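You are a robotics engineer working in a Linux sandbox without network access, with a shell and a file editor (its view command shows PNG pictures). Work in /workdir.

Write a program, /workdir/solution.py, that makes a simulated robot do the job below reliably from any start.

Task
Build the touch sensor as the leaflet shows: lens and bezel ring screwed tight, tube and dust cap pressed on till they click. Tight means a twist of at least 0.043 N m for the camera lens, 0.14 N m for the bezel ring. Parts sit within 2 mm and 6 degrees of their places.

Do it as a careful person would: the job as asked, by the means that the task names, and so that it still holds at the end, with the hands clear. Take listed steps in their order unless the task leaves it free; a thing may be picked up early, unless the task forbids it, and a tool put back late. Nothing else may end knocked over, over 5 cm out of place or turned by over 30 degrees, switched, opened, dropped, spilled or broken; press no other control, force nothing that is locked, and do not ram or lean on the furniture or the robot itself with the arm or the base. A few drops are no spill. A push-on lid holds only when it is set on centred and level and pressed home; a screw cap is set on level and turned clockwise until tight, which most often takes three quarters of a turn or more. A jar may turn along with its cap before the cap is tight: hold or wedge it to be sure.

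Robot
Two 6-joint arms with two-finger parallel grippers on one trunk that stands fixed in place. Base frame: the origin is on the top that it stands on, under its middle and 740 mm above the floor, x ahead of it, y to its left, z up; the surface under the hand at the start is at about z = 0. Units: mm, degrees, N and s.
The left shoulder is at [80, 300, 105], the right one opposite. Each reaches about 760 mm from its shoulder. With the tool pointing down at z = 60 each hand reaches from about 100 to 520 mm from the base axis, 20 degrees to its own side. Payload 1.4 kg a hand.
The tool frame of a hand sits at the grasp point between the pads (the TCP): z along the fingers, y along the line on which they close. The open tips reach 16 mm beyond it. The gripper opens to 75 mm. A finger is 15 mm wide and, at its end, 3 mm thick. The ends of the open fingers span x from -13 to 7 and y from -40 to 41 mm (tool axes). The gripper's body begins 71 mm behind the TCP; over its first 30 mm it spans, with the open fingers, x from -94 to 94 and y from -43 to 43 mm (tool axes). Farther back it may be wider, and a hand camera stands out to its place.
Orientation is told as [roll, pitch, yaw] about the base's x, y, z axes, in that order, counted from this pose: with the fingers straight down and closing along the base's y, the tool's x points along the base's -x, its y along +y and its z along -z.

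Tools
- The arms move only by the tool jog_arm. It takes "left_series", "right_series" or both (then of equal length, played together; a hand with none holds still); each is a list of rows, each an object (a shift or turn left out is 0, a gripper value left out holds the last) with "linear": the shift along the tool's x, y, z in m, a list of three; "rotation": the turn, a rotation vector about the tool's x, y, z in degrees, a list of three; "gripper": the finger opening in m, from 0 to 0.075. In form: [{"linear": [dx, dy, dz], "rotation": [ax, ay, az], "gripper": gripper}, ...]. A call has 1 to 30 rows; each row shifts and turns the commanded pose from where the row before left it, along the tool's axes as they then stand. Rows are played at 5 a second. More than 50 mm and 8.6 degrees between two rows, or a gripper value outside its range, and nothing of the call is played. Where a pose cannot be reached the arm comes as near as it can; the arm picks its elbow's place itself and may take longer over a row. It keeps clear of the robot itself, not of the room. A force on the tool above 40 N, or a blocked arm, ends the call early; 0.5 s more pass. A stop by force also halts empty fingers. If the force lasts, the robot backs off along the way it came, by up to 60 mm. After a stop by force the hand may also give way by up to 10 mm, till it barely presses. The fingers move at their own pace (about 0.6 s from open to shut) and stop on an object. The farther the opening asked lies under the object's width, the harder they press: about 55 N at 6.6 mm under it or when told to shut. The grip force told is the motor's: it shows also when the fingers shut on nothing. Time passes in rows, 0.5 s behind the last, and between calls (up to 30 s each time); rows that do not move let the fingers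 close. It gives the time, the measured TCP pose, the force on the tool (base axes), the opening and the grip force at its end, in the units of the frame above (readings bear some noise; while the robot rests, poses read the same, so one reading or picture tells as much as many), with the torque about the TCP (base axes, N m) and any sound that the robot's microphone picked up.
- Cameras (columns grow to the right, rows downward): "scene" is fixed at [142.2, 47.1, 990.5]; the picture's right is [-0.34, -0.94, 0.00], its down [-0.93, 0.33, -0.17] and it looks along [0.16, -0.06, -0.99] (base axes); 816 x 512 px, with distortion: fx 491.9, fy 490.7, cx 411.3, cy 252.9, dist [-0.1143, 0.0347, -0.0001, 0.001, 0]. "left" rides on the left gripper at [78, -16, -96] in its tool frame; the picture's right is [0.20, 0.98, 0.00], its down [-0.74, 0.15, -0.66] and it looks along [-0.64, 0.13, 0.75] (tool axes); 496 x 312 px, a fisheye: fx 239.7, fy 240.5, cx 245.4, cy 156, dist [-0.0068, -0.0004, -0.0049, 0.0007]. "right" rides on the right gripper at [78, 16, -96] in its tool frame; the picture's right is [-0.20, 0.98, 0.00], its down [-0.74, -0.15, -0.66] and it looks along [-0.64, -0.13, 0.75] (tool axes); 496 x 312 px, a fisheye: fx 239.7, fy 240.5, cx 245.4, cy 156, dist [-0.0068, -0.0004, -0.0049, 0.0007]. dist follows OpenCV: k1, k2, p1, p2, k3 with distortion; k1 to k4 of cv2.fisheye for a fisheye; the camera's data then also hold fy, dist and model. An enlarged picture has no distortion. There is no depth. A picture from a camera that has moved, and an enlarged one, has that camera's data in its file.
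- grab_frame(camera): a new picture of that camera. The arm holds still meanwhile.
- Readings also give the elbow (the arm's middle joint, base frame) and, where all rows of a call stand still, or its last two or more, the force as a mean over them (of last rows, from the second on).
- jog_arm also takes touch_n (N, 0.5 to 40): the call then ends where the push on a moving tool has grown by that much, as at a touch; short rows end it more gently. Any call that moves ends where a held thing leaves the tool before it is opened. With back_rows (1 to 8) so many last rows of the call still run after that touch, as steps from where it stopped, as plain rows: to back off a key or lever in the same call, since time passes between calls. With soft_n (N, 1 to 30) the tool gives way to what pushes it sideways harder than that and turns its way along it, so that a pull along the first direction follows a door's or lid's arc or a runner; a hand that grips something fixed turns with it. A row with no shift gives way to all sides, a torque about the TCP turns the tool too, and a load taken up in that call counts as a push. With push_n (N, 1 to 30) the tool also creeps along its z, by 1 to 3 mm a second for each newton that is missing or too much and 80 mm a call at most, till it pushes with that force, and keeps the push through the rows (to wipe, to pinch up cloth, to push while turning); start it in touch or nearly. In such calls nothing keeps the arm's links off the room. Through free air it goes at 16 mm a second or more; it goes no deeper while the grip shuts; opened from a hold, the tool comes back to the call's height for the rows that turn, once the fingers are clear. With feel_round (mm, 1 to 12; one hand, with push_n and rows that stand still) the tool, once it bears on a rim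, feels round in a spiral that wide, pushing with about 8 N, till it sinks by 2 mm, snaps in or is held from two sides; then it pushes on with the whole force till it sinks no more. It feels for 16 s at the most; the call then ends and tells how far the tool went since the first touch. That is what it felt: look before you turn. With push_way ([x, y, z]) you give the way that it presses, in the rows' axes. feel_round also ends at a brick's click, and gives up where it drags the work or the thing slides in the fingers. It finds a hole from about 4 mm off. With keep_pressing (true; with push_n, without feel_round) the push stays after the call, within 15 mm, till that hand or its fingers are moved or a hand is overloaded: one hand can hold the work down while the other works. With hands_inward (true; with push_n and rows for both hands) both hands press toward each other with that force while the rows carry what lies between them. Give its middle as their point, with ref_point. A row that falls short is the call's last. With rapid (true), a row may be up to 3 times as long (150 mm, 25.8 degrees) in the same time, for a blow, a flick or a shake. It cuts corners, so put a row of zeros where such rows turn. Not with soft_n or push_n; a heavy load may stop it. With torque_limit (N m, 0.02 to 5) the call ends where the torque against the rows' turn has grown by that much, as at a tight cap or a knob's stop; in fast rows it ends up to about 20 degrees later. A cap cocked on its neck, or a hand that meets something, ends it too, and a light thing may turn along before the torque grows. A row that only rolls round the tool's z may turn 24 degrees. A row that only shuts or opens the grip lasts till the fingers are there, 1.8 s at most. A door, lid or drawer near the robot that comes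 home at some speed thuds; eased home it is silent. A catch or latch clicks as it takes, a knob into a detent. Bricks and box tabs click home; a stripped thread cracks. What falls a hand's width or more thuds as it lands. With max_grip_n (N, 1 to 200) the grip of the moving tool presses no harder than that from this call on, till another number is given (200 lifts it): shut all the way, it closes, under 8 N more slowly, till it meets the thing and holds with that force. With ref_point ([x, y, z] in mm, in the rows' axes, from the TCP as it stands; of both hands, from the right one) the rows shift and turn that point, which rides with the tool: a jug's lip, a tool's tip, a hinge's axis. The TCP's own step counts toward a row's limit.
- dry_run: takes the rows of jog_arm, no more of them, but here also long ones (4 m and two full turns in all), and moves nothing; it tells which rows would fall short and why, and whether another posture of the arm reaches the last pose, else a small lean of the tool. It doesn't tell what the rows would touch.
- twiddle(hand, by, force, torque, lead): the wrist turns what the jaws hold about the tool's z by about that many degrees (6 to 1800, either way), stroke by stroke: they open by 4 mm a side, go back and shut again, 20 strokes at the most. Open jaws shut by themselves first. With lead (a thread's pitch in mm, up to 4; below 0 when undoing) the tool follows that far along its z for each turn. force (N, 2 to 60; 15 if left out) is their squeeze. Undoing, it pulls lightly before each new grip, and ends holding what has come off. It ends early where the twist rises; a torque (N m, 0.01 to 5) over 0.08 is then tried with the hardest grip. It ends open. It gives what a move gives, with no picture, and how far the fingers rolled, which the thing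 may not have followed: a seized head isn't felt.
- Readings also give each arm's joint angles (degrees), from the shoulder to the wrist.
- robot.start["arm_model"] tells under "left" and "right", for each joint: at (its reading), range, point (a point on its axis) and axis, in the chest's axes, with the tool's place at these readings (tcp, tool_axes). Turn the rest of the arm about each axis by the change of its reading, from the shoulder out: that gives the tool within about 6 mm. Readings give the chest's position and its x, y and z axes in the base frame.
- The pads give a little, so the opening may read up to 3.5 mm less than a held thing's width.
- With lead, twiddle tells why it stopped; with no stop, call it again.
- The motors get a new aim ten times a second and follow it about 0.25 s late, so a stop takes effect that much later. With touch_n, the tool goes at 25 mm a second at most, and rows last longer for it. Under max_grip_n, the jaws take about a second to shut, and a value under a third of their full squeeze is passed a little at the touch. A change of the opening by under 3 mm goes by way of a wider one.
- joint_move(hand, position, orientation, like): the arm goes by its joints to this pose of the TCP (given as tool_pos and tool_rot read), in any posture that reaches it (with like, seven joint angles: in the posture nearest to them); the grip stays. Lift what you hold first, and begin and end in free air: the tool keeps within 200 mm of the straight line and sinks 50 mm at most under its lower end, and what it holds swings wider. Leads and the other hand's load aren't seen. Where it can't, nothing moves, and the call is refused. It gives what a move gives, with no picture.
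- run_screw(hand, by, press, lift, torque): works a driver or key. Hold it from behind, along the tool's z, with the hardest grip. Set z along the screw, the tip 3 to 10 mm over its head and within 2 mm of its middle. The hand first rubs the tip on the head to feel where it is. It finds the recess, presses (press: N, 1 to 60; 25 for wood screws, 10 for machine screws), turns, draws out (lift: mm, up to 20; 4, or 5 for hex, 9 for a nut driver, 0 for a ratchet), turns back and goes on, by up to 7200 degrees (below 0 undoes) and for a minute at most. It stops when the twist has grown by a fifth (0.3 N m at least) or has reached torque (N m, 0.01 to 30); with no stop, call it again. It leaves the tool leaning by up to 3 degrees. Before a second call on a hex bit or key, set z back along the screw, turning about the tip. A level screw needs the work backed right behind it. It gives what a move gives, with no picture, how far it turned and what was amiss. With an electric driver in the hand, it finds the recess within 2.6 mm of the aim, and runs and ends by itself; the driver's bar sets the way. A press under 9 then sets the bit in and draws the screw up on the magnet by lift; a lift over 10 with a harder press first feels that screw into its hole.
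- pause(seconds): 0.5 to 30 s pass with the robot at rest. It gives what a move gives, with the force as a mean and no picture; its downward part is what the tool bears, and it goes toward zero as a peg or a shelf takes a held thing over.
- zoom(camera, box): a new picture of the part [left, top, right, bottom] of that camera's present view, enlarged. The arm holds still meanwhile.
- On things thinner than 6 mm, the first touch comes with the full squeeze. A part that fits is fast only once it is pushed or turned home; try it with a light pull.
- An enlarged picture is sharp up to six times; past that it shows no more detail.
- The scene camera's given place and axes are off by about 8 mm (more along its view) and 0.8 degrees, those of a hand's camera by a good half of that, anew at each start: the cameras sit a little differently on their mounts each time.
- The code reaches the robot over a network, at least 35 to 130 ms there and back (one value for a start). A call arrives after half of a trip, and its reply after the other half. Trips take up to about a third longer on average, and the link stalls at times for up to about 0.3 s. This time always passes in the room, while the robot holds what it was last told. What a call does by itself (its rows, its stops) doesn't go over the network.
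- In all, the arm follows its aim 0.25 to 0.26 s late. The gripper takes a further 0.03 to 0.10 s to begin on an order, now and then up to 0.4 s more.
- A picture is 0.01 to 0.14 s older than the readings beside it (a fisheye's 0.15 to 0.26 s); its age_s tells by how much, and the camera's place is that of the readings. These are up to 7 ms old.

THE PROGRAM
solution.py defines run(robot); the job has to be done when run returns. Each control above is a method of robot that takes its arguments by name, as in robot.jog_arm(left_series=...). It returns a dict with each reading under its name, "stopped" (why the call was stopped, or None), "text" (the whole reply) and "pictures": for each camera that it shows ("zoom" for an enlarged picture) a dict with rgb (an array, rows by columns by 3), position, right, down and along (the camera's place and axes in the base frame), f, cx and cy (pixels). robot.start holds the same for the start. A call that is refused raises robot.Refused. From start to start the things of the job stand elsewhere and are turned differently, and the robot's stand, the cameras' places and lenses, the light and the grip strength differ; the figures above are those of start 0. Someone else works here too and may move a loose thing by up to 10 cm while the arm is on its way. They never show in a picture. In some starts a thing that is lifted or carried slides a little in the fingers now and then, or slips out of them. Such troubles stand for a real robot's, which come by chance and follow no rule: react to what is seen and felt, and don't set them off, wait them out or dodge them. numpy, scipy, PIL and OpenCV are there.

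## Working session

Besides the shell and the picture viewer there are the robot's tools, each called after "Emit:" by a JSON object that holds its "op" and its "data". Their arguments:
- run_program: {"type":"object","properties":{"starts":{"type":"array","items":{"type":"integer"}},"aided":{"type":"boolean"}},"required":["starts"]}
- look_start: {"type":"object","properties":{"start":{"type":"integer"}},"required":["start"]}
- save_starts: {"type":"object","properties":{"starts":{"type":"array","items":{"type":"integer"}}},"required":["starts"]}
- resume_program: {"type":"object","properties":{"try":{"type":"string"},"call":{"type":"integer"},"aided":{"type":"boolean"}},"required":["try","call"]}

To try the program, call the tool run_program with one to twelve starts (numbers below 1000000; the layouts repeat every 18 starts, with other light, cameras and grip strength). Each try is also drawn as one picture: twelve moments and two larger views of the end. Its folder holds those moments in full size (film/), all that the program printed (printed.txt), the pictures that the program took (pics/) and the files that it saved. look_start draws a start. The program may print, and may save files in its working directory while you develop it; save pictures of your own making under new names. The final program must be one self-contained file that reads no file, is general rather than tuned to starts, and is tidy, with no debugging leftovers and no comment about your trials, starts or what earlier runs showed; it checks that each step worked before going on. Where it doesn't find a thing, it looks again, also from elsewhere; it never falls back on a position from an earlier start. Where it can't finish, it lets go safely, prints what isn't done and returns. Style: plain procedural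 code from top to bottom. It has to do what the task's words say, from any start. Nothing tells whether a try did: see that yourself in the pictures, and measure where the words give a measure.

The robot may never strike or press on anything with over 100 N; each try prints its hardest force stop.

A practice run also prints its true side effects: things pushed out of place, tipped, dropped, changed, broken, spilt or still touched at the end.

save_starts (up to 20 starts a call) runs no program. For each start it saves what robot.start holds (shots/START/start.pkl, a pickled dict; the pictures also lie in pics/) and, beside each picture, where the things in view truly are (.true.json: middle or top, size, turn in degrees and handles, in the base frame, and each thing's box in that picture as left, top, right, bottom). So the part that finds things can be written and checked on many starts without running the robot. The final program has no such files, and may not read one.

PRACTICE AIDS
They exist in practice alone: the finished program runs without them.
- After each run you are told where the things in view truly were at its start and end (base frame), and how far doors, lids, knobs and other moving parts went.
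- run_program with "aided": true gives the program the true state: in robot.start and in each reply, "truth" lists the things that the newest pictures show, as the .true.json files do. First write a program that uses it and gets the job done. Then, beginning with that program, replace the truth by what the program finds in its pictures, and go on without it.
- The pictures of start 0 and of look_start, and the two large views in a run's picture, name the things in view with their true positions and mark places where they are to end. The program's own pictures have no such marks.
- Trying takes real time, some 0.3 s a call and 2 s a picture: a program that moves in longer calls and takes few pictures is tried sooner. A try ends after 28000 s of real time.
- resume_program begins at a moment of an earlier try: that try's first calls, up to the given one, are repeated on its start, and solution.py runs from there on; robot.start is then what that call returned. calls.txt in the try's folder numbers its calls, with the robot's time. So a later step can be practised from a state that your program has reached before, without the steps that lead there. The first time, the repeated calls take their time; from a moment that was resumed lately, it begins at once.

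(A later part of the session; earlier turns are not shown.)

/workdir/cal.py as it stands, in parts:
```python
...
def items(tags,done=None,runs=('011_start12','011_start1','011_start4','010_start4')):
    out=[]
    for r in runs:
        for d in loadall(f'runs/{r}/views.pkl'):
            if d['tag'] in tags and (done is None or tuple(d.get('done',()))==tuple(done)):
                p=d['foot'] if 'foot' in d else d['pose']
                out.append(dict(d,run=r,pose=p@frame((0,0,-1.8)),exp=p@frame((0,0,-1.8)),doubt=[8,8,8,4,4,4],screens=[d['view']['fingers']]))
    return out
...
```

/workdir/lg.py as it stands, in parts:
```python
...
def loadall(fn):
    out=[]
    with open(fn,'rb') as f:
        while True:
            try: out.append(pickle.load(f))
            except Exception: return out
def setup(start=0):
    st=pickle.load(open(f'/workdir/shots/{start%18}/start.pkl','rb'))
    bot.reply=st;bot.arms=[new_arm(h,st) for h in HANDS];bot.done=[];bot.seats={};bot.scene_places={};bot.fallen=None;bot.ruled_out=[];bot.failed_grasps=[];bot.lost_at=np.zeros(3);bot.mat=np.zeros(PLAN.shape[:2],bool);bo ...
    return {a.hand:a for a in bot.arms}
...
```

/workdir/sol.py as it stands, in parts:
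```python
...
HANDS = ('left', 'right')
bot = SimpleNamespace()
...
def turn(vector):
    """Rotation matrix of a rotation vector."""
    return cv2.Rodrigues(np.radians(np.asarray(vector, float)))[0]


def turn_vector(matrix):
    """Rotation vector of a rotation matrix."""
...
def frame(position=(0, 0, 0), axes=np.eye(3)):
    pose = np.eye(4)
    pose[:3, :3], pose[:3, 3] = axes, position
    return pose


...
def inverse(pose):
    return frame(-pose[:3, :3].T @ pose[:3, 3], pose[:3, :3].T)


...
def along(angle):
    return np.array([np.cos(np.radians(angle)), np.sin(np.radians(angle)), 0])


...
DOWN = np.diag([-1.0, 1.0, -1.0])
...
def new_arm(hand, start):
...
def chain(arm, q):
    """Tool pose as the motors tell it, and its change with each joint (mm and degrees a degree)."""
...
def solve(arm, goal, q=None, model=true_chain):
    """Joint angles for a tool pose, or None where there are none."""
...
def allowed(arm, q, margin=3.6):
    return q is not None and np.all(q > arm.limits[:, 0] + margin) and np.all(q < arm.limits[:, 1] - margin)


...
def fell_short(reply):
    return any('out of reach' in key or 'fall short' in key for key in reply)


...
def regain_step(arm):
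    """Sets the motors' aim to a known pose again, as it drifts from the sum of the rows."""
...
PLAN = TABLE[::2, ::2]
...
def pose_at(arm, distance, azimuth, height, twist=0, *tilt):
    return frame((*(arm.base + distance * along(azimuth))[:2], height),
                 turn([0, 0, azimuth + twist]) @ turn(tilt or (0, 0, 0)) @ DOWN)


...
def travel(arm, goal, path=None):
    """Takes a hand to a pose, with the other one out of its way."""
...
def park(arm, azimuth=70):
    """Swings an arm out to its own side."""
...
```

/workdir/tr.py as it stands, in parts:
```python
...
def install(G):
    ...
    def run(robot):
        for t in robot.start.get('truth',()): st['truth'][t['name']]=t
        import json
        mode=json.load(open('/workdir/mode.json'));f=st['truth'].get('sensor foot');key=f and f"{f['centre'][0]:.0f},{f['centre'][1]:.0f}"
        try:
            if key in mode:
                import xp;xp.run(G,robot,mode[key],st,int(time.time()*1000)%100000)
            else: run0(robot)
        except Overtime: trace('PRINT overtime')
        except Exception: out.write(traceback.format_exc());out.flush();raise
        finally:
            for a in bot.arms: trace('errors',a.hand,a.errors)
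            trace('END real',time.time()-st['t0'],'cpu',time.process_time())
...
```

```bash
cd /workdir; python3 sm.py 018_start0; for k in 2 5 11 13 14 7; do python3 sm.py 018_start$k/ ; done 2>&1 | head -5;  python3 sm.py 018 | grep -v "no hand can" | awk '/^018_start(1|6|10) /{skip=1} /^018_start(0|2|5|7|11|13|14|16|17) /{skip=0} !skip' | cut -c1-900
```

```text
018_start0 | board@27 g2p2s7 [-0.9 0.63] | lens@139 g2p1s9 [-0.6 0.60] turn57:0.09/0.18 | tube@405 g3p2s11 | ring@470 g2p1s5 [-0.5 0.55] | disc@522 g2p1s3 [-0.8 0.55] | dome@585 g2p1s4 [-1.2 0.66] | bezel@636 g3p1s3 [-0.1 0.58] turn56:0.14/0.47 | cap@914 g2p4s10 
   *990 The touch sensor is built. | rel 0.0,0.0 z79 y163 t0 F 170,-48 y4
    END 990 real 1653.52
018_start0 | board@27 g2p2s7 [-0.9 0.63] | lens@139 g2p1s9 [-0.6 0.60] turn57:0.09/0.18 | tube@405 g3p2s11 | ring@470 g2p1s5 [-0.5 0.55] | disc@522 g2p1s3 [-0.8 0.55] | dome@585 g2p1s4 [-1.2 0.66] | bezel@636 g3p1s3 [-0.1 0.58] turn56:0.14/0.47 | cap@914 g2p4s10 
   *990 The touch sensor is built. | rel 0.0,0.0 z79 y163 t0 F 170,-48 y4
    END 990 real 1653.52
018_start11 | board@24 g3p1s11 [-0.2 0.63] | lens@125 g2p1s5 [0.2 0.60] turn57:0.10/0.15 | tube@371 g3p2s16 | ring@429 g2p1s10 [-0.2 0.67] | disc@475 g2p1s12 [-0.1 0.57] | dome@527 g2p2s5 [-0.4 0.66] | bezel@580 relay g6p3s34 [9.3 0.27] 
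   *745 bezel: the foot is no longer where it was seen | rel 0.0,0.0 z57 y65 t0 F 356,206 y103
    [0.1 0.63] turn57:0.22/0.62 | cap@966 relay g2p4s11 
   *1085 The touch sensor is built. | rel 0.0,0.0 z79 y153 t0 F 355,206 y97
    END 1085 real 1908.11
018_start13 | board@25 g3p1s13 [-0.5 0.62] | lens@137 g2p1s3 [-0.4 0.59] turn57:0.07/0.16 | tube@396 g5p9s26 | ring@509 g5p1s16 [-0.3 0.52] | disc@579 g2p1s10 [0.5 0.58] | dome@644 g2p1s3 [-0.1 0.70] | bezel@692 g3p1s8 [-1.4 0.61] turn57:0.13/0.43 | cap@960 
   *981 jog_arm ['stopped in row 16 (right hand): the held thing left the tool; the commanded pose is now the measured one'] | 277,-160 z0
    
   *981 cap: the cap has slipped out | 277,-160 z0 y-27 t0 F 167,29 y-10
    g2p4s3 
   *1069 The touch sensor is built. | rel 0.0,0.0 z79 y12 t0 F 167,29 y-10
    END 1069 real 1844.72
018_start14 | board@27 g3p1s14 [-0.3 0.69] | lens@150 g2p1s5 [-0.2 0.60] turn56:0.07/0.11 | tube@400 g3p2s6 | ring@456 g2p1s4 [-1.5 0.60] | disc@514 g2p2s4 [-0.3 0.60] | dome@569 g2p1s6 [-0.2 0.68] | bezel@634 g3p1s10 [-0.5 0.56] turn57:0.24/0.53 | cap@920 g2p4s5 
   *986 The touch sensor is built. | rel 0.0,0.0 z79 y-77 t0 F 211,-42 y-165
    END 986 real 1703.76
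018_start16 | board@102 
    
    
    
    
    
    
    
    
    
    
    
    
    
    
   *109 Not done: board, lens, tube, ring, disc, dome, bezel, cap | 131,354 z0 y26 t0 F 268,55 y12
    END 109 real 924.36
018_start17 | board@105 
    
    
    
    
    
    
    
    
    
    
    
    
    
    
   *424 Not done: board, lens, tube, ring, disc, dome, bezel, cap | 159,-286 z0 y102 t0 F 236,-153 y-80
    END 424 real 1004.23
018_start2 | board@26 relay g2p1s9 [-0.8 0.66] | lens@148 g2p1s9 [-0.2 0.59] turn56:0.08/0.25 | tube@415 g3p2s9 | ring@475 g2p2s9 [-0.3 0.65] | disc@528 g2p1s4 [-0.6 0.59] | dome@584 g2p2s5 [-0.3 0.64] | bezel@637 g3p1s8 [-0.3 0.59] turn57:0.22/0.43 | cap@912 g2p4s7 
   *984 The touch sensor is built. | rel 0.0,0.0 z79 y95 t0 F 280,-72 y128
    END 984 real 1676.70
018_start5 | board@25 
   *85 board: a move fell short | 201,247 z0 y125 t0 F 230,-52 y18
    
   *86 board: a move fell short | 201,247 z0 y125 t0 F 230,-52 y18
    relay g2p2s6 [-0.2 0.66] | lens@192 g2p1s7 [-1.1 0.56] turn57:0.08/0.18 | tube@450 <moved tube@466> g3p2s7 | ring@519 g13p12s37 
   *687 ring: the ring does not go on | rel -2.9,0.9 z62 y61 t0 F 230,-52 y18
    relay g4p3s16 [-0.5 0.61] | disc@783 g2p1s6 [-0.3 0.59] | dome@842 g2p1s6 [-0.9 0.66] | bezel@889 g3p1s7 [-0.1 0.57] turn57:0.14/0.41 | cap@1142 g2p4s8 
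   *1208 The touch sensor is built. | rel 0.0,0.0 z79 y19 t0 F 230,-52 y18
    END 1208 real 2043.97
018_start7 | board@25 
   *45 board: a move fell short | 208,-312 z0 y-152 t0 F 228,92 y178
    
   *90 board: the fingers do not get round the board | 208,-312 z0 y-152 t0 F 228,92 y178
    g2p3s10 [2.8 0.63] [2.9 0.45] 
   *183 board: the board does not sit right | rel 1.0,0.0 z22 y179 t0 F 228,92 y178
    g2p1s4 [-0.4 0.67] | lens@262 g2p1s5 [-0.9 0.55] turn57:0.06/0.20 | tube@512 <moved tube@520> 
   *521 tube: the tube is not where it was | -27,-161 z0 y79 t0 F 228,92 y178
    
    
    
    
    
    
    
    
    
    
    
    
    
    
   *587 Not done: tube, ring, disc, dome, bezel, cap | -27,-161 z0 y79 t0 F 228,92 y178
    END 587 real 1504.90
```

```bash
cd /workdir; for r in 16 17 7; do echo == $r; grep -E "grasp|NOTE|REFUSED" runs/018_start$r/out.txt | cut -c1-330 | awk '!s[$2 $3 $4 $5 $6 $7 $8 $9 $10]++' | head -14; done
```

```text
== 16
109 NOTE dry_run ["left hand would fall short: row 11, 12, 13, 14 (row 11: the arm would meet the robot's body; short by 3.0 mm and 0.0 degrees; no clear posture reaches the last pose from "]  | 131,354 z0 y26 t0 F 268,55 y12
109 NOTE dry_run ["left hand would fall short: row 10, 11, 12, 13 (row 10: the arm would meet the robot's body; short by 4.0 mm and 0.0 degrees; no clear posture reaches the last pose from "]  | 131,354 z0 y26 t0 F 268,55 y12
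109 NOTE dry_run ["left hand would fall short: row 13, 14, 15 (row 13: the arm would meet the robot's body; short by 3.0 mm and 0.0 degrees; no clear posture reaches the last pose from here"]  | 131,354 z0 y26 t0 F 268,55 y12
109 grasp board left cost 9.54 twist -5.93 lean 0 False  | 131,354 z0 y26 t0 F 268,55 y12
109 NOTE dry_run ["left hand would fall short: row 9, 10, 11, 12, 13, 14 (row 9: the arm would meet the robot's body; short by 4.0 mm and 0.0 degrees; no clear posture reaches the last pose"]  | 131,354 z0 y26 t0 F 268,55 y12
109 grasp board left cost 13.97 twist -5.93 lean 12 False  | 131,354 z0 y26 t0 F 268,55 y12
109 NOTE dry_run ["left hand would fall short: row 12, 13 (row 12: the arm would meet the robot's body; short by 59.0 mm and 3.0 degrees; no clear posture reaches the last pose from here; i"]  | 131,354 z0 y26 t0 F 268,55 y12
109 NOTE dry_run ["left hand would fall short: row 14, 15 (row 14: the arm would meet the robot's body; short by 57.0 mm and 3.0 degrees; no clear posture reaches the last pose from here; i"]  | 131,354 z0 y26 t0 F 268,55 y12
109 grasp board left cost 15.13 twist -5.93 lean -12 False  | 131,354 z0 y26 t0 F 268,55 y12
109 grasp board left cost 17.74 twist -5.93 lean -24 False  | 131,354 z0 y26 t0 F 268,55 y12
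109 grasp board left cost 20.57 twist -95.93 lean -12 False  | 131,354 z0 y26 t0 F 268,55 y12
109 grasp board left cost 21.23 twist -95.93 lean 0 False  | 131,354 z0 y26 t0 F 268,55 y12
109 NOTE dry_run ["left hand would fall short: row 8, 9, 10, 11, 12, 13, 14 (row 8: the arm would meet the robot's body; short by 14.0 mm and 2.0 degrees; no clear posture reaches the last "]  | 131,354 z0 y26 t0 F 268,55 y12
109 NOTE dry_run ["left hand would fall short: row 7, 8, 9, 10, 11, 12, 13 (row 7: the arm would meet the robot's body; short by 6.0 mm and 1.0 degrees; no clear posture reaches the last po"]  | 131,354 z0 y26 t0 F 268,55 y12
== 17
105 NOTE dry_run ["right hand would fall short: row 13, 14, 15, 16 (row 13: the arm would meet the robot's body; short by 12.0 mm and 2.0 degrees; no clear posture reaches the last pose fro"]  | 159,-286 z0 y102 t0 F 236,-153 y-80
105 NOTE dry_run ["right hand would fall short: row 12, 13, 14, 15, 16 (row 12: the arm would meet the robot's body; short by 5.0 mm and 2.0 degrees; no clear posture reaches the last pose "]  | 159,-286 z0 y102 t0 F 236,-153 y-80
105 grasp board right cost 23.65 twist -75.20 lean 0 False  | 159,-286 z0 y102 t0 F 236,-153 y-80
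105 grasp board right cost 24.71 twist -75.20 lean -12 False  | 159,-286 z0 y102 t0 F 236,-153 y-80
105 grasp board right cost 24.95 twist -75.20 lean 12 False  | 159,-286 z0 y102 t0 F 236,-153 y-80
105 NOTE dry_run ["right hand would fall short: row 10, 11, 12, 14, 15 (row 10: the arm would meet the robot's body; short by 3.0 mm and 0.0 degrees; no clear posture reaches the last pose "]  | 159,-286 z0 y102 t0 F 236,-153 y-80
105 NOTE dry_run ["right hand would fall short: row 11, 12, 14, 15 (row 11: the arm would meet the robot's body; short by 15.0 mm and 0.0 degrees; no clear posture reaches the last pose fro"]  | 159,-286 z0 y102 t0 F 236,-153 y-80
105 NOTE dry_run ["right hand would fall short: row 17, 18, 21, 22 (row 17: the arm would meet the robot's body; short by 11.0 mm and 0.0 degrees; no clear posture reaches the last pose fro"]  | 159,-286 z0 y102 t0 F 236,-153 y-80
105 grasp board right cost 29.40 twist 14.80 lean 0 False  | 159,-286 z0 y102 t0 F 236,-153 y-80
105 NOTE dry_run ["right hand would fall short: row 16, 17, 18, 21, 22 (row 16: the arm would meet the robot's body; short by 10.0 mm and 0.0 degrees; no clear posture reaches the last pose"]  | 159,-286 z0 y102 t0 F 236,-153 y-80
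105 grasp board right cost 29.94 twist 14.80 lean 12 False  | 159,-286 z0 y102 t0 F 236,-153 y-80
105 grasp board right cost 30.64 twist 104.80 lean 0 False  | 159,-286 z0 y102 t0 F 236,-153 y-80
105 grasp board right cost 31.27 twist 104.80 lean 12 False  | 159,-286 z0 y102 t0 F 236,-153 y-80
105 grasp board right cost 31.44 twist -75.20 lean -24 False  | 159,-286 z0 y102 t0 F 236,-153 y-80
== 7
25 grasp board right cost 2.79 twist 39.13 lean 0 True  | 208,-312 z0 y-152 t0 F 228,92 y178
45 NOTE jog_arm ["right hand out of reach, approached as far as the arm can: row 2 (row 2: the arm would meet the robot's body; short by 5.0 mm and 0.0 degrees)"]  | 208,-312 z0 y-152 t0 F 228,92 y178
51 NOTE dry_run ["right hand would fall short: row 6, 7 (row 6: the arm would meet the robot's body; short by 24.0 mm and 0.0 degrees; no clear posture reaches the last pose from here; it "]  | 208,-312 z0 y-152 t0 F 228,92 y178
51 grasp board right cost 3.98 twist 32.90 lean 12 False  | 208,-312 z0 y-152 t0 F 228,92 y178
51 grasp board right cost 4.06 twist 32.90 lean -12 True  | 208,-312 z0 y-152 t0 F 228,92 y178
55 grasp board right cost 20.19 twist -57.68 lean -42.00 True  | 208,-312 z0 y-152 t0 F 228,92 y178
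96 grasp board right cost 20.60 twist 34.50 lean -42.00 True  | 208,-312 z0 y-152 t0 F 228,92 y178
104 grasp board right cost 13.77 twist -42.53 lean -28.00 True  | 208,-312 z0 y-152 t0 F 228,92 y178
119 grasp board right cost 3.98 twist 31.50 lean -12 True  | 208,-312 z0 y-152 t0 F 228,92 y178
196 grasp board left cost 17.78 twist 49.02 lean 0 True  | rel 1.0,0.0 z22 y179 t0 F 228,92 y178
262 grasp lens left cost 1.81 twist 0.00 lean 0 True  | 94,95 z0 y-33 t0 F 228,92 y178
515 grasp tube left cost 2.43 twist 0.00 lean 0 True  | 8,-99 z0 y69 t0 F 228,92 y178
538 grasp tube left cost 5.48 twist 112.00 lean 0 True  | -27,-161 z0 y79 t0 F 228,92 y178
587 NOTE dry_run ["right hand would fall short: row 24, 25, 26, 27 (row 24: the arm would meet the robot's body; short by 14.0 mm and 5.0 degrees; no clear posture reaches the last pose fro"]  | -27,-161 z0 y79 t0 F 228,92 y178
```

```bash
cd /workdir && python3 - <<'E'
from lg import *
A=setup(16);a=A['left'];print(a.limits.T,a.points,a.axes,a.tool[:3,3],sep='\n')
L=loadall('runs/018_start16/log.pkl');n=0
for c,k,r,_ in L:
    if c=='dry_run' and fell_short(r):
        n+=1
        if n%9==1 and n<50: print([ (x,y) for x,y in r.items() if 'short' in x])
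E
cat > xr.py <<'E'
import numpy as np,re,pickle,itertools
def run(G,robot,k,st):
    globals().update({k:v for k,v in G.items() if k not in('run',)})
    bot.robot, bot.reply, bot.sounds = robot, robot.start, ''
    bot.arms = [new_arm(hand, robot.start) for hand in HANDS]
    bot.places, bot.scene_places, bot.seats, bot.done = {}, {}, {}, []
    bot.mat, bot.fallen, bot.lost_at = np.ones(PLAN.shape[:2], bool), None, np.zeros(3)
    for arm in bot.arms: regain_step(arm);park(arm)
    arm=bot.arms[0];out=[]
    for az in [[-120],[-90],[-60],[-30],[0],[30],[60],[90],[120],[-140],[15],[45]][k]:
      travel(arm,pose_at(arm,260,float(np.clip(az,-40,60)),150))
      for z,tw,lean,roll in itertools.product((22,50,85,120),range(-120,121,30),(-42,-28,-14,0,14,28,42),(0,-15,15)):
        if roll and abs(tw)<60: continue
        R=turn([0,0,az+tw])@turn([roll,0,0])@turn([0,-lean,0])@DOWN
        rs=np.r_[np.arange(200,59,-6)]
        poses=[pose_at(arm,200,az,150,tw)]+[frame((*(arm.base+r*along(az))[:2],z),R) for r in rs]
        ok=[allowed(arm,solve(arm,p),3.6) for p in poses[1:]]
        ps=[chain(arm,arm.aim)[0]]+poses;rows=[]
        for a,b in zip(ps,ps[1:]):
            s=inverse(a)@b;rows.append({'linear':(s[:3,3]/1000).tolist(),'rotation':turn_vector(s[:3,:3]).tolist()})
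        try: t=robot.dry_run(left_series=rows)['text']
        except robot.Refused as e: t='REF'+str(e)
        out.append((az,z,tw,lean,roll,ok,t))
    pickle.dump(out,open('map.pkl','wb'))
E
python3 - <<'E'
s=open('/workdir/tr.py').read()
s=s.replace("            if key in mode:","            if 'map' in mode:\n                import xr;xr.run(G,robot,mode['map'].index(key),st)\n            elif key in mode:")
open('/workdir/tr.py','w').write(s)
import json
json.dump({'map':["358,-3","164,-70","279,-73","297,-57","137,86","423,-143","228,28","228,92","159,16","297,49","209,67","428,105"]},open('/workdir/mode.json','w'))
E
```

```text
[[-148.  -88.    2.  -88.    2. -118.]
 [ 173.  118.  175.   88.  178.  118.]]
[[ 60.1 300.   64. ]
 [ 80.1 299.8 104.9]
 [191.1 298.6 344.5]
 [443.1 295.9 356.4]
 [482.1 295.5 282.1]
 [442.3 295.4 247.1]]
[[ 0.    0.   -1.  ]
 [ 0.01  1.    0.  ]
 [ 0.01  1.    0.  ]
 [ 0.01  1.    0.  ]
 [ 1.   -0.01 -0.01]
 [ 0.01  0.01  1.  ]]
[397.5 293.6 116.4]
[('left hand would fall short', "row 11, 12, 13, 14 (row 11: the arm would meet the robot's body; short by 3.0 mm and 0.0 degrees; no clear posture reaches the last pose from here)")]
[('left hand would fall short', "row 12, 13 (row 12: the arm would meet the robot's body; short by 59.0 mm and 3.0 degrees; no clear posture reaches the last pose from here; it does with the tool turned by [-28.0, 9.0, 4.0] degrees about the base axes)")]
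[('left hand would fall short', "row 12, 13, 14, 15 (row 12: the arm would meet the robot's body; short by 9.0 mm and 8.0 degrees; no clear posture reaches the last pose from here)")]
[('left hand would fall short', "row 15, 16, 17, 18, 19, 20 (row 15: the arm would meet the robot's body; short by 3.0 mm and 0.0 degrees; no clear posture reaches the last pose from here)")]
[('left hand would fall short', "row 11, 12, 13, 14 (row 11: the arm would meet the robot's body; short by 3.0 mm and 0.0 degrees; no clear posture reaches the last pose from here)")]
[('left hand would fall short', "row 12, 13 (row 12: the arm would meet the robot's body; short by 59.0 mm and 3.0 degrees; no clear posture reaches the last pose from here; it does with the tool turned by [-28.0, 9.0, 4.0] degrees about the base axes)")]
```

View /workdir/runs/018_start17/film.png

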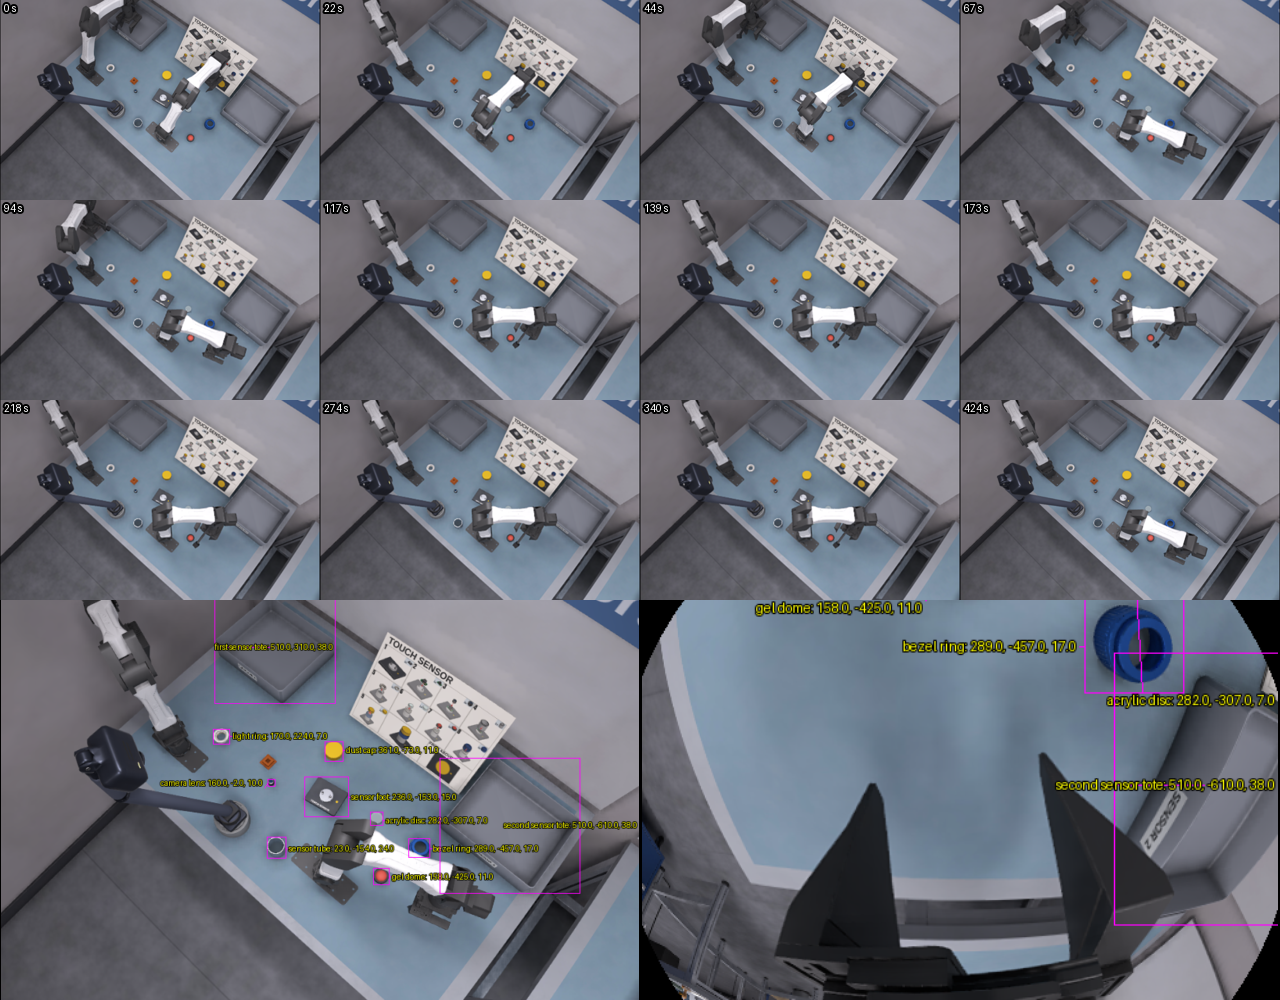

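Emit:
{"op": "run_program", "data": {"starts": [0,1,2,3,4,5,6,7,8,9], "aided": true}}

```text
start 0: the program ran to its end; ended at 185 s after 600 calls; force stops 0; side effects: none; picture: runs/019_start0/film.png
truly, at the start (base frame, mm): sensor foot middle [358.0, -3.0, 15.0], turned -7.0 degrees; camera board middle [309.0, 174.0, 8.0], turned -80.0 degrees; light ring middle [304.0, 269.0, 7.0], turned 170.0 degrees; acrylic disc middle [236.0, 30.0, 7.0], turned 119.0 degrees; gel dome middle [285.0, -178.0, 11.0], turned 111.0 degrees; camera lens middle [112.0, 124.0, 10.0], turned -34.0 degrees; sensor tube middle [372.0, 90.0, 24.0], turned 102.0 degrees; bezel ring middle [463.0, -118.0, 17.0], turned 176.0 degrees; dust cap middle [256.0, -365.0, 11.0], turned 76.0 degrees; lens holder middle [255.0, 205.0, 6.0], turned -90.0 degrees; first sensor tote middle [560.0, 460.0, 38.0], turned -90.0 degrees; second sensor tote middle [560.0, -460.0, 38.0], turned -90.0 degrees; leaflet middle [634.0, -14.0, 133.0], turned -85.0 degrees
truly, at the end (base frame, mm): sensor foot middle [358.0, -3.0, 15.0], turned -7.0 degrees; camera board middle [309.0, 174.0, 8.0], turned -80.0 degrees; light ring middle [304.0, 269.0, 7.0], turned 170.0 degrees; acrylic disc middle [236.0, 30.0, 7.0], turned 119.0 degrees; gel dome middle [285.0, -178.0, 11.0], turned 111.0 degrees; camera lens middle [112.0, 124.0, 10.0], turned -34.0 degrees; sensor tube middle [372.0, 90.0, 24.0], turned 102.0 degrees; bezel ring middle [463.0, -118.0, 17.0], turned 176.0 degrees; dust cap middle [256.0, -365.0, 11.0], turned 76.0 degrees; lens holder middle [255.0, 205.0, 6.0], turned -90.0 degrees; leaflet middle [634.0, -14.0, 133.0], turned -85.0 degrees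; second sensor tote middle [560.0, -460.0, 38.0], turned -90.0 degrees

start 1: the program ran to its end; ended at 149 s after 600 calls; force stops 0; side effects: none; picture: runs/019_start1/film.png
truly, at the start (base frame, mm): sensor foot middle [164.0, -70.0, 15.0], turned -134.0 degrees; camera board middle [303.0, 352.0, 8.0], turned -121.0 degrees; light ring middle [309.0, 225.0, 7.0], turned -128.0 degrees; acrylic disc middle [306.0, -8.0, 7.0], turned -71.0 degrees; gel dome middle [250.0, -306.0, 11.0], turned 85.0 degrees; camera lens middle [305.0, 415.0, 10.0], turned -16.0 degrees; sensor tube middle [278.0, 120.0, 24.0], turned -171.0 degrees; bezel ring middle [393.0, 95.0, 17.0], turned -177.0 degrees; dust cap middle [313.0, -110.0, 11.0], turned 97.0 degrees; second sensor tote middle [510.0, -410.0, 38.0], turned -90.0 degrees; lens holder middle [205.0, 255.0, 6.0], turned -90.0 degrees; first sensor tote middle [510.0, 510.0, 38.0], turned -90.0 degrees; leaflet middle [571.0, 17.0, 133.0], turned -85.0 degrees
truly, at the end (base frame, mm): sensor foot middle [164.0, -70.0, 15.0], turned -134.0 degrees; camera board middle [303.0, 352.0, 8.0], turned -121.0 degrees; light ring middle [309.0, 225.0, 7.0], turned -128.0 degrees; acrylic disc middle [306.0, -8.0, 7.0], turned -71.0 degrees; gel dome middle [250.0, -306.0, 11.0], turned 85.0 degrees; camera lens middle [305.0, 415.0, 10.0], turned -16.0 degrees; sensor tube middle [278.0, 120.0, 24.0], turned -171.0 degrees; bezel ring middle [393.0, 95.0, 17.0], turned -177.0 degrees; dust cap middle [313.0, -110.0, 11.0], turned 97.0 degrees; lens holder middle [205.0, 255.0, 6.0], turned -90.0 degrees; leaflet middle [571.0, 17.0, 133.0], turned -85.0 degrees; second sensor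 tote middle [510.0, -410.0, 38.0], turned -90.0 degrees

start 2: the program ran to its end; ended at 160 s after 600 calls; force stops 0; side effects: none; picture: runs/019_start2/film.png
truly, at the start (base frame, mm): sensor foot middle [279.0, -73.0, 15.0], turned 133.0 degrees; camera board middle [355.0, 224.0, 8.0], turned 32.0 degrees; light ring middle [80.0, 119.0, 7.0], turned -59.0 degrees; acrylic disc middle [332.0, 125.0, 7.0], turned -43.0 degrees; gel dome middle [242.0, -243.0, 11.0], turned -15.0 degrees; camera lens middle [271.0, 155.0, 10.0], turned 154.0 degrees; sensor tube middle [152.0, -138.0, 24.0], turned 105.0 degrees; bezel ring middle [197.0, 68.0, 17.0], turned -1.0 degrees; dust cap middle [231.0, -431.0, 11.0], turned 1.0 degrees; first sensor tote middle [510.0, 410.0, 38.0], turned -90.0 degrees; lens holder middle [205.0, 155.0, 6.0], turned -90.0 degrees; second sensor tote middle [510.0, -510.0, 38.0], turned -90.0 degrees; leaflet middle [522.0, -32.0, 133.0], turned -91.0 degrees
truly, at the end (base frame, mm): sensor foot middle [279.0, -73.0, 15.0], turned 133.0 degrees; camera board middle [355.0, 224.0, 8.0], turned 32.0 degrees; light ring middle [80.0, 119.0, 7.0], turned -59.0 degrees; acrylic disc middle [332.0, 125.0, 7.0], turned -43.0 degrees; gel dome middle [242.0, -243.0, 11.0], turned -15.0 degrees; camera lens middle [271.0, 155.0, 10.0], turned 154.0 degrees; sensor tube middle [152.0, -138.0, 24.0], turned 105.0 degrees; bezel ring middle [197.0, 68.0, 17.0], turned -1.0 degrees; dust cap middle [231.0, -431.0, 11.0], turned 1.0 degrees; lens holder middle [205.0, 155.0, 6.0], turned -90.0 degrees; leaflet middle [522.0, -32.0, 133.0], turned -91.0 degrees; second sensor tote middle [510.0, -510.0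, 38.0], turned -90.0 degrees; first sensor tote middle [510.0, 410.0, 38.0], turned -90.0 degrees

start 3: the program ran to its end; ended at 171 s after 600 calls; force stops 0; side effects: none; picture: runs/019_start3/film.png
truly, at the start (base frame, mm): sensor foot middle [297.0, -57.0, 15.0], turned 21.0 degrees; camera board middle [425.0, -80.0, 8.0], turned 150.0 degrees; light ring middle [135.0, 193.0, 7.0], turned 51.0 degrees; acrylic disc middle [392.0, -200.0, 7.0], turned 100.0 degrees; gel dome middle [416.0, 5.0, 11.0], turned 56.0 degrees; camera lens middle [309.0, 305.0, 10.0], turned 172.0 degrees; sensor tube middle [169.0, 10.0, 24.0], turned 52.0 degrees; bezel ring middle [368.0, 111.0, 17.0], turned -21.0 degrees; dust cap middle [148.0, -188.0, 11.0], turned 41.0 degrees; lens holder middle [255.0, 205.0, 6.0], turned -90.0 degrees; first sensor tote middle [560.0, 460.0, 38.0], turned -90.0 degrees; second sensor tote middle [560.0, -460.0, 38.0], turned -90.0 degrees; leaflet middle [588.0, 17.0, 133.0], turned -87.0 degrees
truly, at the end (base frame, mm): sensor foot middle [297.0, -57.0, 15.0], turned 21.0 degrees; camera board middle [425.0, -80.0, 8.0], turned 150.0 degrees; light ring middle [135.0, 193.0, 7.0], turned 51.0 degrees; acrylic disc middle [392.0, -200.0, 7.0], turned 100.0 degrees; gel dome middle [416.0, 5.0, 11.0], turned 56.0 degrees; camera lens middle [309.0, 305.0, 10.0], turned 172.0 degrees; sensor tube middle [169.0, 10.0, 24.0], turned 52.0 degrees; bezel ring middle [368.0, 111.0, 17.0], turned -21.0 degrees; dust cap middle [148.0, -188.0, 11.0], turned 41.0 degrees; lens holder middle [255.0, 205.0, 6.0], turned -90.0 degrees; leaflet middle [588.0, 17.0, 133.0], turned -87.0 degrees; first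 sensor tote middle [560.0, 460.0, 38.0], turned -90.0 degrees; second sensor tote middle [560.0, -460.0, 38.0], turned -90.0 degrees

start 4: the program ran to its end; ended at 171 s after 600 calls; force stops 0; side effects: none; picture: runs/019_start4/film.png
truly, at the start (base frame, mm): sensor foot middle [137.0, 86.0, 15.0], turned -1.0 degrees; camera board middle [370.0, 286.0, 8.0], turned -138.0 degrees; light ring middle [216.0, 207.0, 7.0], turned -104.0 degrees; acrylic disc middle [136.0, -52.0, 7.0], turned -54.0 degrees; gel dome middle [252.0, -281.0, 11.0], turned -136.0 degrees; camera lens middle [221.0, 124.0, 10.0], turned 94.0 degrees; sensor tube middle [322.0, 194.0, 24.0], turned 30.0 degrees; bezel ring middle [281.0, -37.0, 17.0], turned -134.0 degrees; dust cap middle [338.0, -188.0, 11.0], turned 141.0 degrees; lens holder middle [255.0, 305.0, 6.0], turned -90.0 degrees; second sensor tote middle [560.0, -360.0, 38.0], turned -90.0 degrees; leaflet middle [612.0, 88.0, 133.0], turned -86.0 degrees; first sensor tote middle [560.0, 560.0, 38.0], turned -90.0 degrees
truly, at the end (base frame, mm): sensor foot middle [137.0, 86.0, 15.0], turned -1.0 degrees; camera board middle [370.0, 286.0, 8.0], turned -138.0 degrees; light ring middle [216.0, 207.0, 7.0], turned -104.0 degrees; acrylic disc middle [136.0, -52.0, 7.0], turned -54.0 degrees; gel dome middle [252.0, -281.0, 11.0], turned -136.0 degrees; camera lens middle [221.0, 124.0, 10.0], turned 94.0 degrees; sensor tube middle [322.0, 194.0, 24.0], turned 30.0 degrees; bezel ring middle [281.0, -37.0, 17.0], turned -134.0 degrees; dust cap middle [338.0, -188.0, 11.0], turned 141.0 degrees; lens holder middle [255.0, 305.0, 6.0], turned -90.0 degrees; leaflet middle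 [612.0, 88.0, 133.0], turned -86.0 degrees; first sensor tote middle [560.0, 560.0, 38.0], turned -90.0 degrees

start 5: the program ran to its end; ended at 131 s after 600 calls; force stops 0; side effects: none; picture: runs/019_start5/film.png
truly, at the start (base frame, mm): sensor foot middle [423.0, -143.0, 15.0], turned -8.0 degrees; camera board middle [201.0, 247.0, 8.0], turned 125.0 degrees; light ring middle [419.0, 41.0, 7.0], turned 89.0 degrees; acrylic disc middle [314.0, -307.0, 7.0], turned 48.0 degrees; gel dome middle [129.0, -6.0, 11.0], turned -73.0 degrees; camera lens middle [287.0, 23.0, 10.0], turned 87.0 degrees; sensor tube middle [221.0, 120.0, 24.0], turned 71.0 degrees; bezel ring middle [94.0, -110.0, 17.0], turned 99.0 degrees; dust cap middle [297.0, -172.0, 11.0], turned -8.0 degrees; lens holder middle [255.0, 205.0, 6.0], turned -90.0 degrees; first sensor tote middle [560.0, 460.0, 38.0], turned -90.0 degrees; second sensor tote middle [560.0, -460.0, 38.0], turned -90.0 degrees; leaflet middle [654.0, -36.0, 133.0], turned -92.0 degrees
truly, at the end (base frame, mm): sensor foot middle [423.0, -143.0, 15.0], turned -8.0 degrees; camera board middle [201.0, 247.0, 8.0], turned 125.0 degrees; light ring middle [419.0, 41.0, 7.0], turned 89.0 degrees; acrylic disc middle [314.0, -307.0, 7.0], turned 48.0 degrees; gel dome middle [129.0, -6.0, 11.0], turned -73.0 degrees; camera lens middle [287.0, 23.0, 10.0], turned 87.0 degrees; sensor tube middle [221.0, 120.0, 24.0], turned 71.0 degrees; bezel ring middle [94.0, -110.0, 17.0], turned 99.0 degrees; dust cap middle [297.0, -172.0, 11.0], turned -8.0 degrees; lens holder middle [255.0, 205.0, 6.0], turned -90.0 degrees; first sensor tote middle [560.0, 460.0, 38.0], turned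 -90.0 degrees; second sensor tote middle [560.0, -460.0, 38.0], turned -90.0 degrees

start 6: the program ran to its end; ended at 142 s after 600 calls; force stops 0; side effects: none; picture: runs/019_start6/film.png
truly, at the start (base frame, mm): sensor foot middle [228.0, 28.0, 15.0], turned 104.0 degrees; camera board middle [268.0, 204.0, 8.0], turned 98.0 degrees; light ring middle [159.0, 183.0, 7.0], turned 59.0 degrees; acrylic disc middle [327.0, 133.0, 7.0], turned -17.0 degrees; gel dome middle [433.0, -25.0, 11.0], turned -92.0 degrees; camera lens middle [377.0, 291.0, 10.0], turned -94.0 degrees; sensor tube middle [340.0, 48.0, 24.0], turned -104.0 degrees; bezel ring middle [299.0, -164.0, 17.0], turned -103.0 degrees; dust cap middle [287.0, -261.0, 11.0], turned -16.0 degrees; lens holder middle [255.0, 305.0, 6.0], turned -90.0 degrees; second sensor tote middle [560.0, -360.0, 38.0], turned -90.0 degrees; leaflet middle [601.0, 39.0, 133.0], turned -95.0 degrees; first sensor tote middle [560.0, 560.0, 38.0], turned -90.0 degrees
truly, at the end (base frame, mm): sensor foot middle [228.0, 28.0, 15.0], turned 104.0 degrees; camera board middle [268.0, 204.0, 8.0], turned 98.0 degrees; light ring middle [159.0, 183.0, 7.0], turned 59.0 degrees; acrylic disc middle [327.0, 133.0, 7.0], turned -17.0 degrees; gel dome middle [433.0, -25.0, 11.0], turned -92.0 degrees; camera lens middle [377.0, 291.0, 10.0], turned -94.0 degrees; sensor tube middle [340.0, 48.0, 24.0], turned -104.0 degrees; bezel ring middle [299.0, -164.0, 17.0], turned -103.0 degrees; dust cap middle [287.0, -261.0, 11.0], turned -16.0 degrees; lens holder middle [255.0, 305.0, 6.0], turned -90.0 degrees; first sensor tote middle [560.0, 560.0, 38.0], turned -90.0 degrees

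start 7: the program ran to its end; ended at 118 s after 600 calls; force stops 0; side effects: none; picture: runs/019_start7/film.png
truly, at the start (base frame, mm): sensor foot middle [228.0, 92.0, 15.0], turned 178.0 degrees; camera board middle [208.0, -312.0, 8.0], turned -152.0 degrees; light ring middle [235.0, -179.0, 7.0], turned -20.0 degrees; acrylic disc middle [328.0, 16.0, 7.0], turned -91.0 degrees; gel dome middle [65.0, 164.0, 11.0], turned -4.0 degrees; camera lens middle [94.0, 95.0, 10.0], turned -33.0 degrees; sensor tube middle [8.0, -99.0, 24.0], turned 69.0 degrees; bezel ring middle [-39.0, 198.0, 17.0], turned -19.0 degrees; dust cap middle [284.0, 196.0, 11.0], turned -131.0 degrees; lens holder middle [145.0, -105.0, 6.0], turned 90.0 degrees
truly, at the end (base frame, mm): sensor foot middle [228.0, 92.0, 15.0], turned 178.0 degrees; camera board middle [208.0, -312.0, 8.0], turned -152.0 degrees; light ring middle [235.0, -179.0, 7.0], turned -20.0 degrees; acrylic disc middle [328.0, 16.0, 7.0], turned -91.0 degrees; gel dome middle [65.0, 164.0, 11.0], turned -4.0 degrees; camera lens middle [94.0, 95.0, 10.0], turned -33.0 degrees; sensor tube middle [8.0, -99.0, 24.0], turned 69.0 degrees; bezel ring middle [-39.0, 198.0, 17.0], turned -19.0 degrees; dust cap middle [284.0, 196.0, 11.0], turned -131.0 degrees; first sensor tote middle [-160.0, -360.0, 38.0], turned 90.0 degrees; second sensor tote middle [-160.0, 560.0, 38.0], turned 90.0 degrees; lens holder middle [145.0, -105.0, 6.0], turned 90.0 degrees

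start 8: the program ran to its end; ended at 133 s after 600 calls; force stops 0; side effects: none; picture: runs/019_start8/film.png
truly, at the start (base frame, mm): sensor foot middle [159.0, 16.0, 15.0], turned -4.0 degrees; camera board middle [213.0, -154.0, 8.0], turned -108.0 degrees; light ring middle [354.0, 266.0, 7.0], turned 75.0 degrees; acrylic disc middle [269.0, -91.0, 7.0], turned 32.0 degrees; gel dome middle [287.0, -346.0, 11.0], turned -78.0 degrees; camera lens middle [294.0, 34.0, 10.0], turned -107.0 degrees; sensor tube middle [145.0, 239.0, 24.0], turned -74.0 degrees; bezel ring middle [373.0, 11.0, 17.0], turned 100.0 degrees; dust cap middle [332.0, -254.0, 11.0], turned -173.0 degrees; lens holder middle [255.0, 205.0, 6.0], turned -90.0 degrees; first sensor tote middle [560.0, 460.0, 38.0], turned -90.0 degrees; second sensor tote middle [560.0, -460.0, 38.0], turned -90.0 degrees; leaflet middle [593.0, -12.0, 133.0], turned -99.0 degrees
truly, at the end (base frame, mm): sensor foot middle [159.0, 16.0, 15.0], turned -4.0 degrees; camera board middle [213.0, -154.0, 8.0], turned -108.0 degrees; light ring middle [354.0, 266.0, 7.0], turned 75.0 degrees; acrylic disc middle [269.0, -91.0, 7.0], turned 32.0 degrees; gel dome middle [287.0, -346.0, 11.0], turned -78.0 degrees; camera lens middle [294.0, 34.0, 10.0], turned -107.0 degrees; sensor tube middle [145.0, 239.0, 24.0], turned -74.0 degrees; bezel ring middle [373.0, 11.0, 17.0], turned 100.0 degrees; dust cap middle [332.0, -254.0, 11.0], turned -173.0 degrees; lens holder middle [255.0, 205.0, 6.0], turned -90.0 degrees; first sensor tote middle [560.0, 460.0, 38.0], turned -90.0 degrees; second sensor tote middle [560.0, -460.0, 38.0], turned -90.0 degrees

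start 9: the program ran to its end; ended at 178 s after 600 calls; force stops 0; side effects: none; picture: runs/019_start9/film.png
truly, at the start (base frame, mm): sensor foot middle [297.0, 49.0, 15.0], turned 74.0 degrees; camera board middle [138.0, 195.0, 8.0], turned -19.0 degrees; light ring middle [342.0, 179.0, 7.0], turned -158.0 degrees; acrylic disc middle [189.0, -228.0, 7.0], turned -132.0 degrees; gel dome middle [194.0, -146.0, 11.0], turned 141.0 degrees; camera lens middle [198.0, 115.0, 10.0], turned 10.0 degrees; sensor tube middle [409.0, -7.0, 24.0], turned -62.0 degrees; bezel ring middle [338.0, -196.0, 17.0], turned 157.0 degrees; dust cap middle [328.0, -100.0, 11.0], turned -163.0 degrees; lens holder middle [255.0, 205.0, 6.0], turned -90.0 degrees; first sensor tote middle [560.0, 460.0, 38.0], turned -90.0 degrees; second sensor tote middle [560.0, -460.0, 38.0], turned -90.0 degrees; leaflet middle [619.0, -30.0, 133.0], turned -92.0 degrees
truly, at the end (base frame, mm): sensor foot middle [297.0, 49.0, 15.0], turned 74.0 degrees; camera board middle [138.0, 195.0, 8.0], turned -19.0 degrees; light ring middle [342.0, 179.0, 7.0], turned -158.0 degrees; acrylic disc middle [189.0, -228.0, 7.0], turned -132.0 degrees; gel dome middle [194.0, -146.0, 11.0], turned 141.0 degrees; camera lens middle [198.0, 115.0, 10.0], turned 10.0 degrees; sensor tube middle [409.0, -7.0, 24.0], turned -62.0 degrees; bezel ring middle [338.0, -196.0, 17.0], turned 157.0 degrees; dust cap middle [328.0, -100.0, 11.0], turned -163.0 degrees; lens holder middle [255.0, 205.0, 6.0], turned -90.0 degrees; leaflet middle [619.0, -30.0, 133.0], turned -92.0 degrees; second sensor tote middle [560.0, -460.0, 38.0], turned -90.0 degrees
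```

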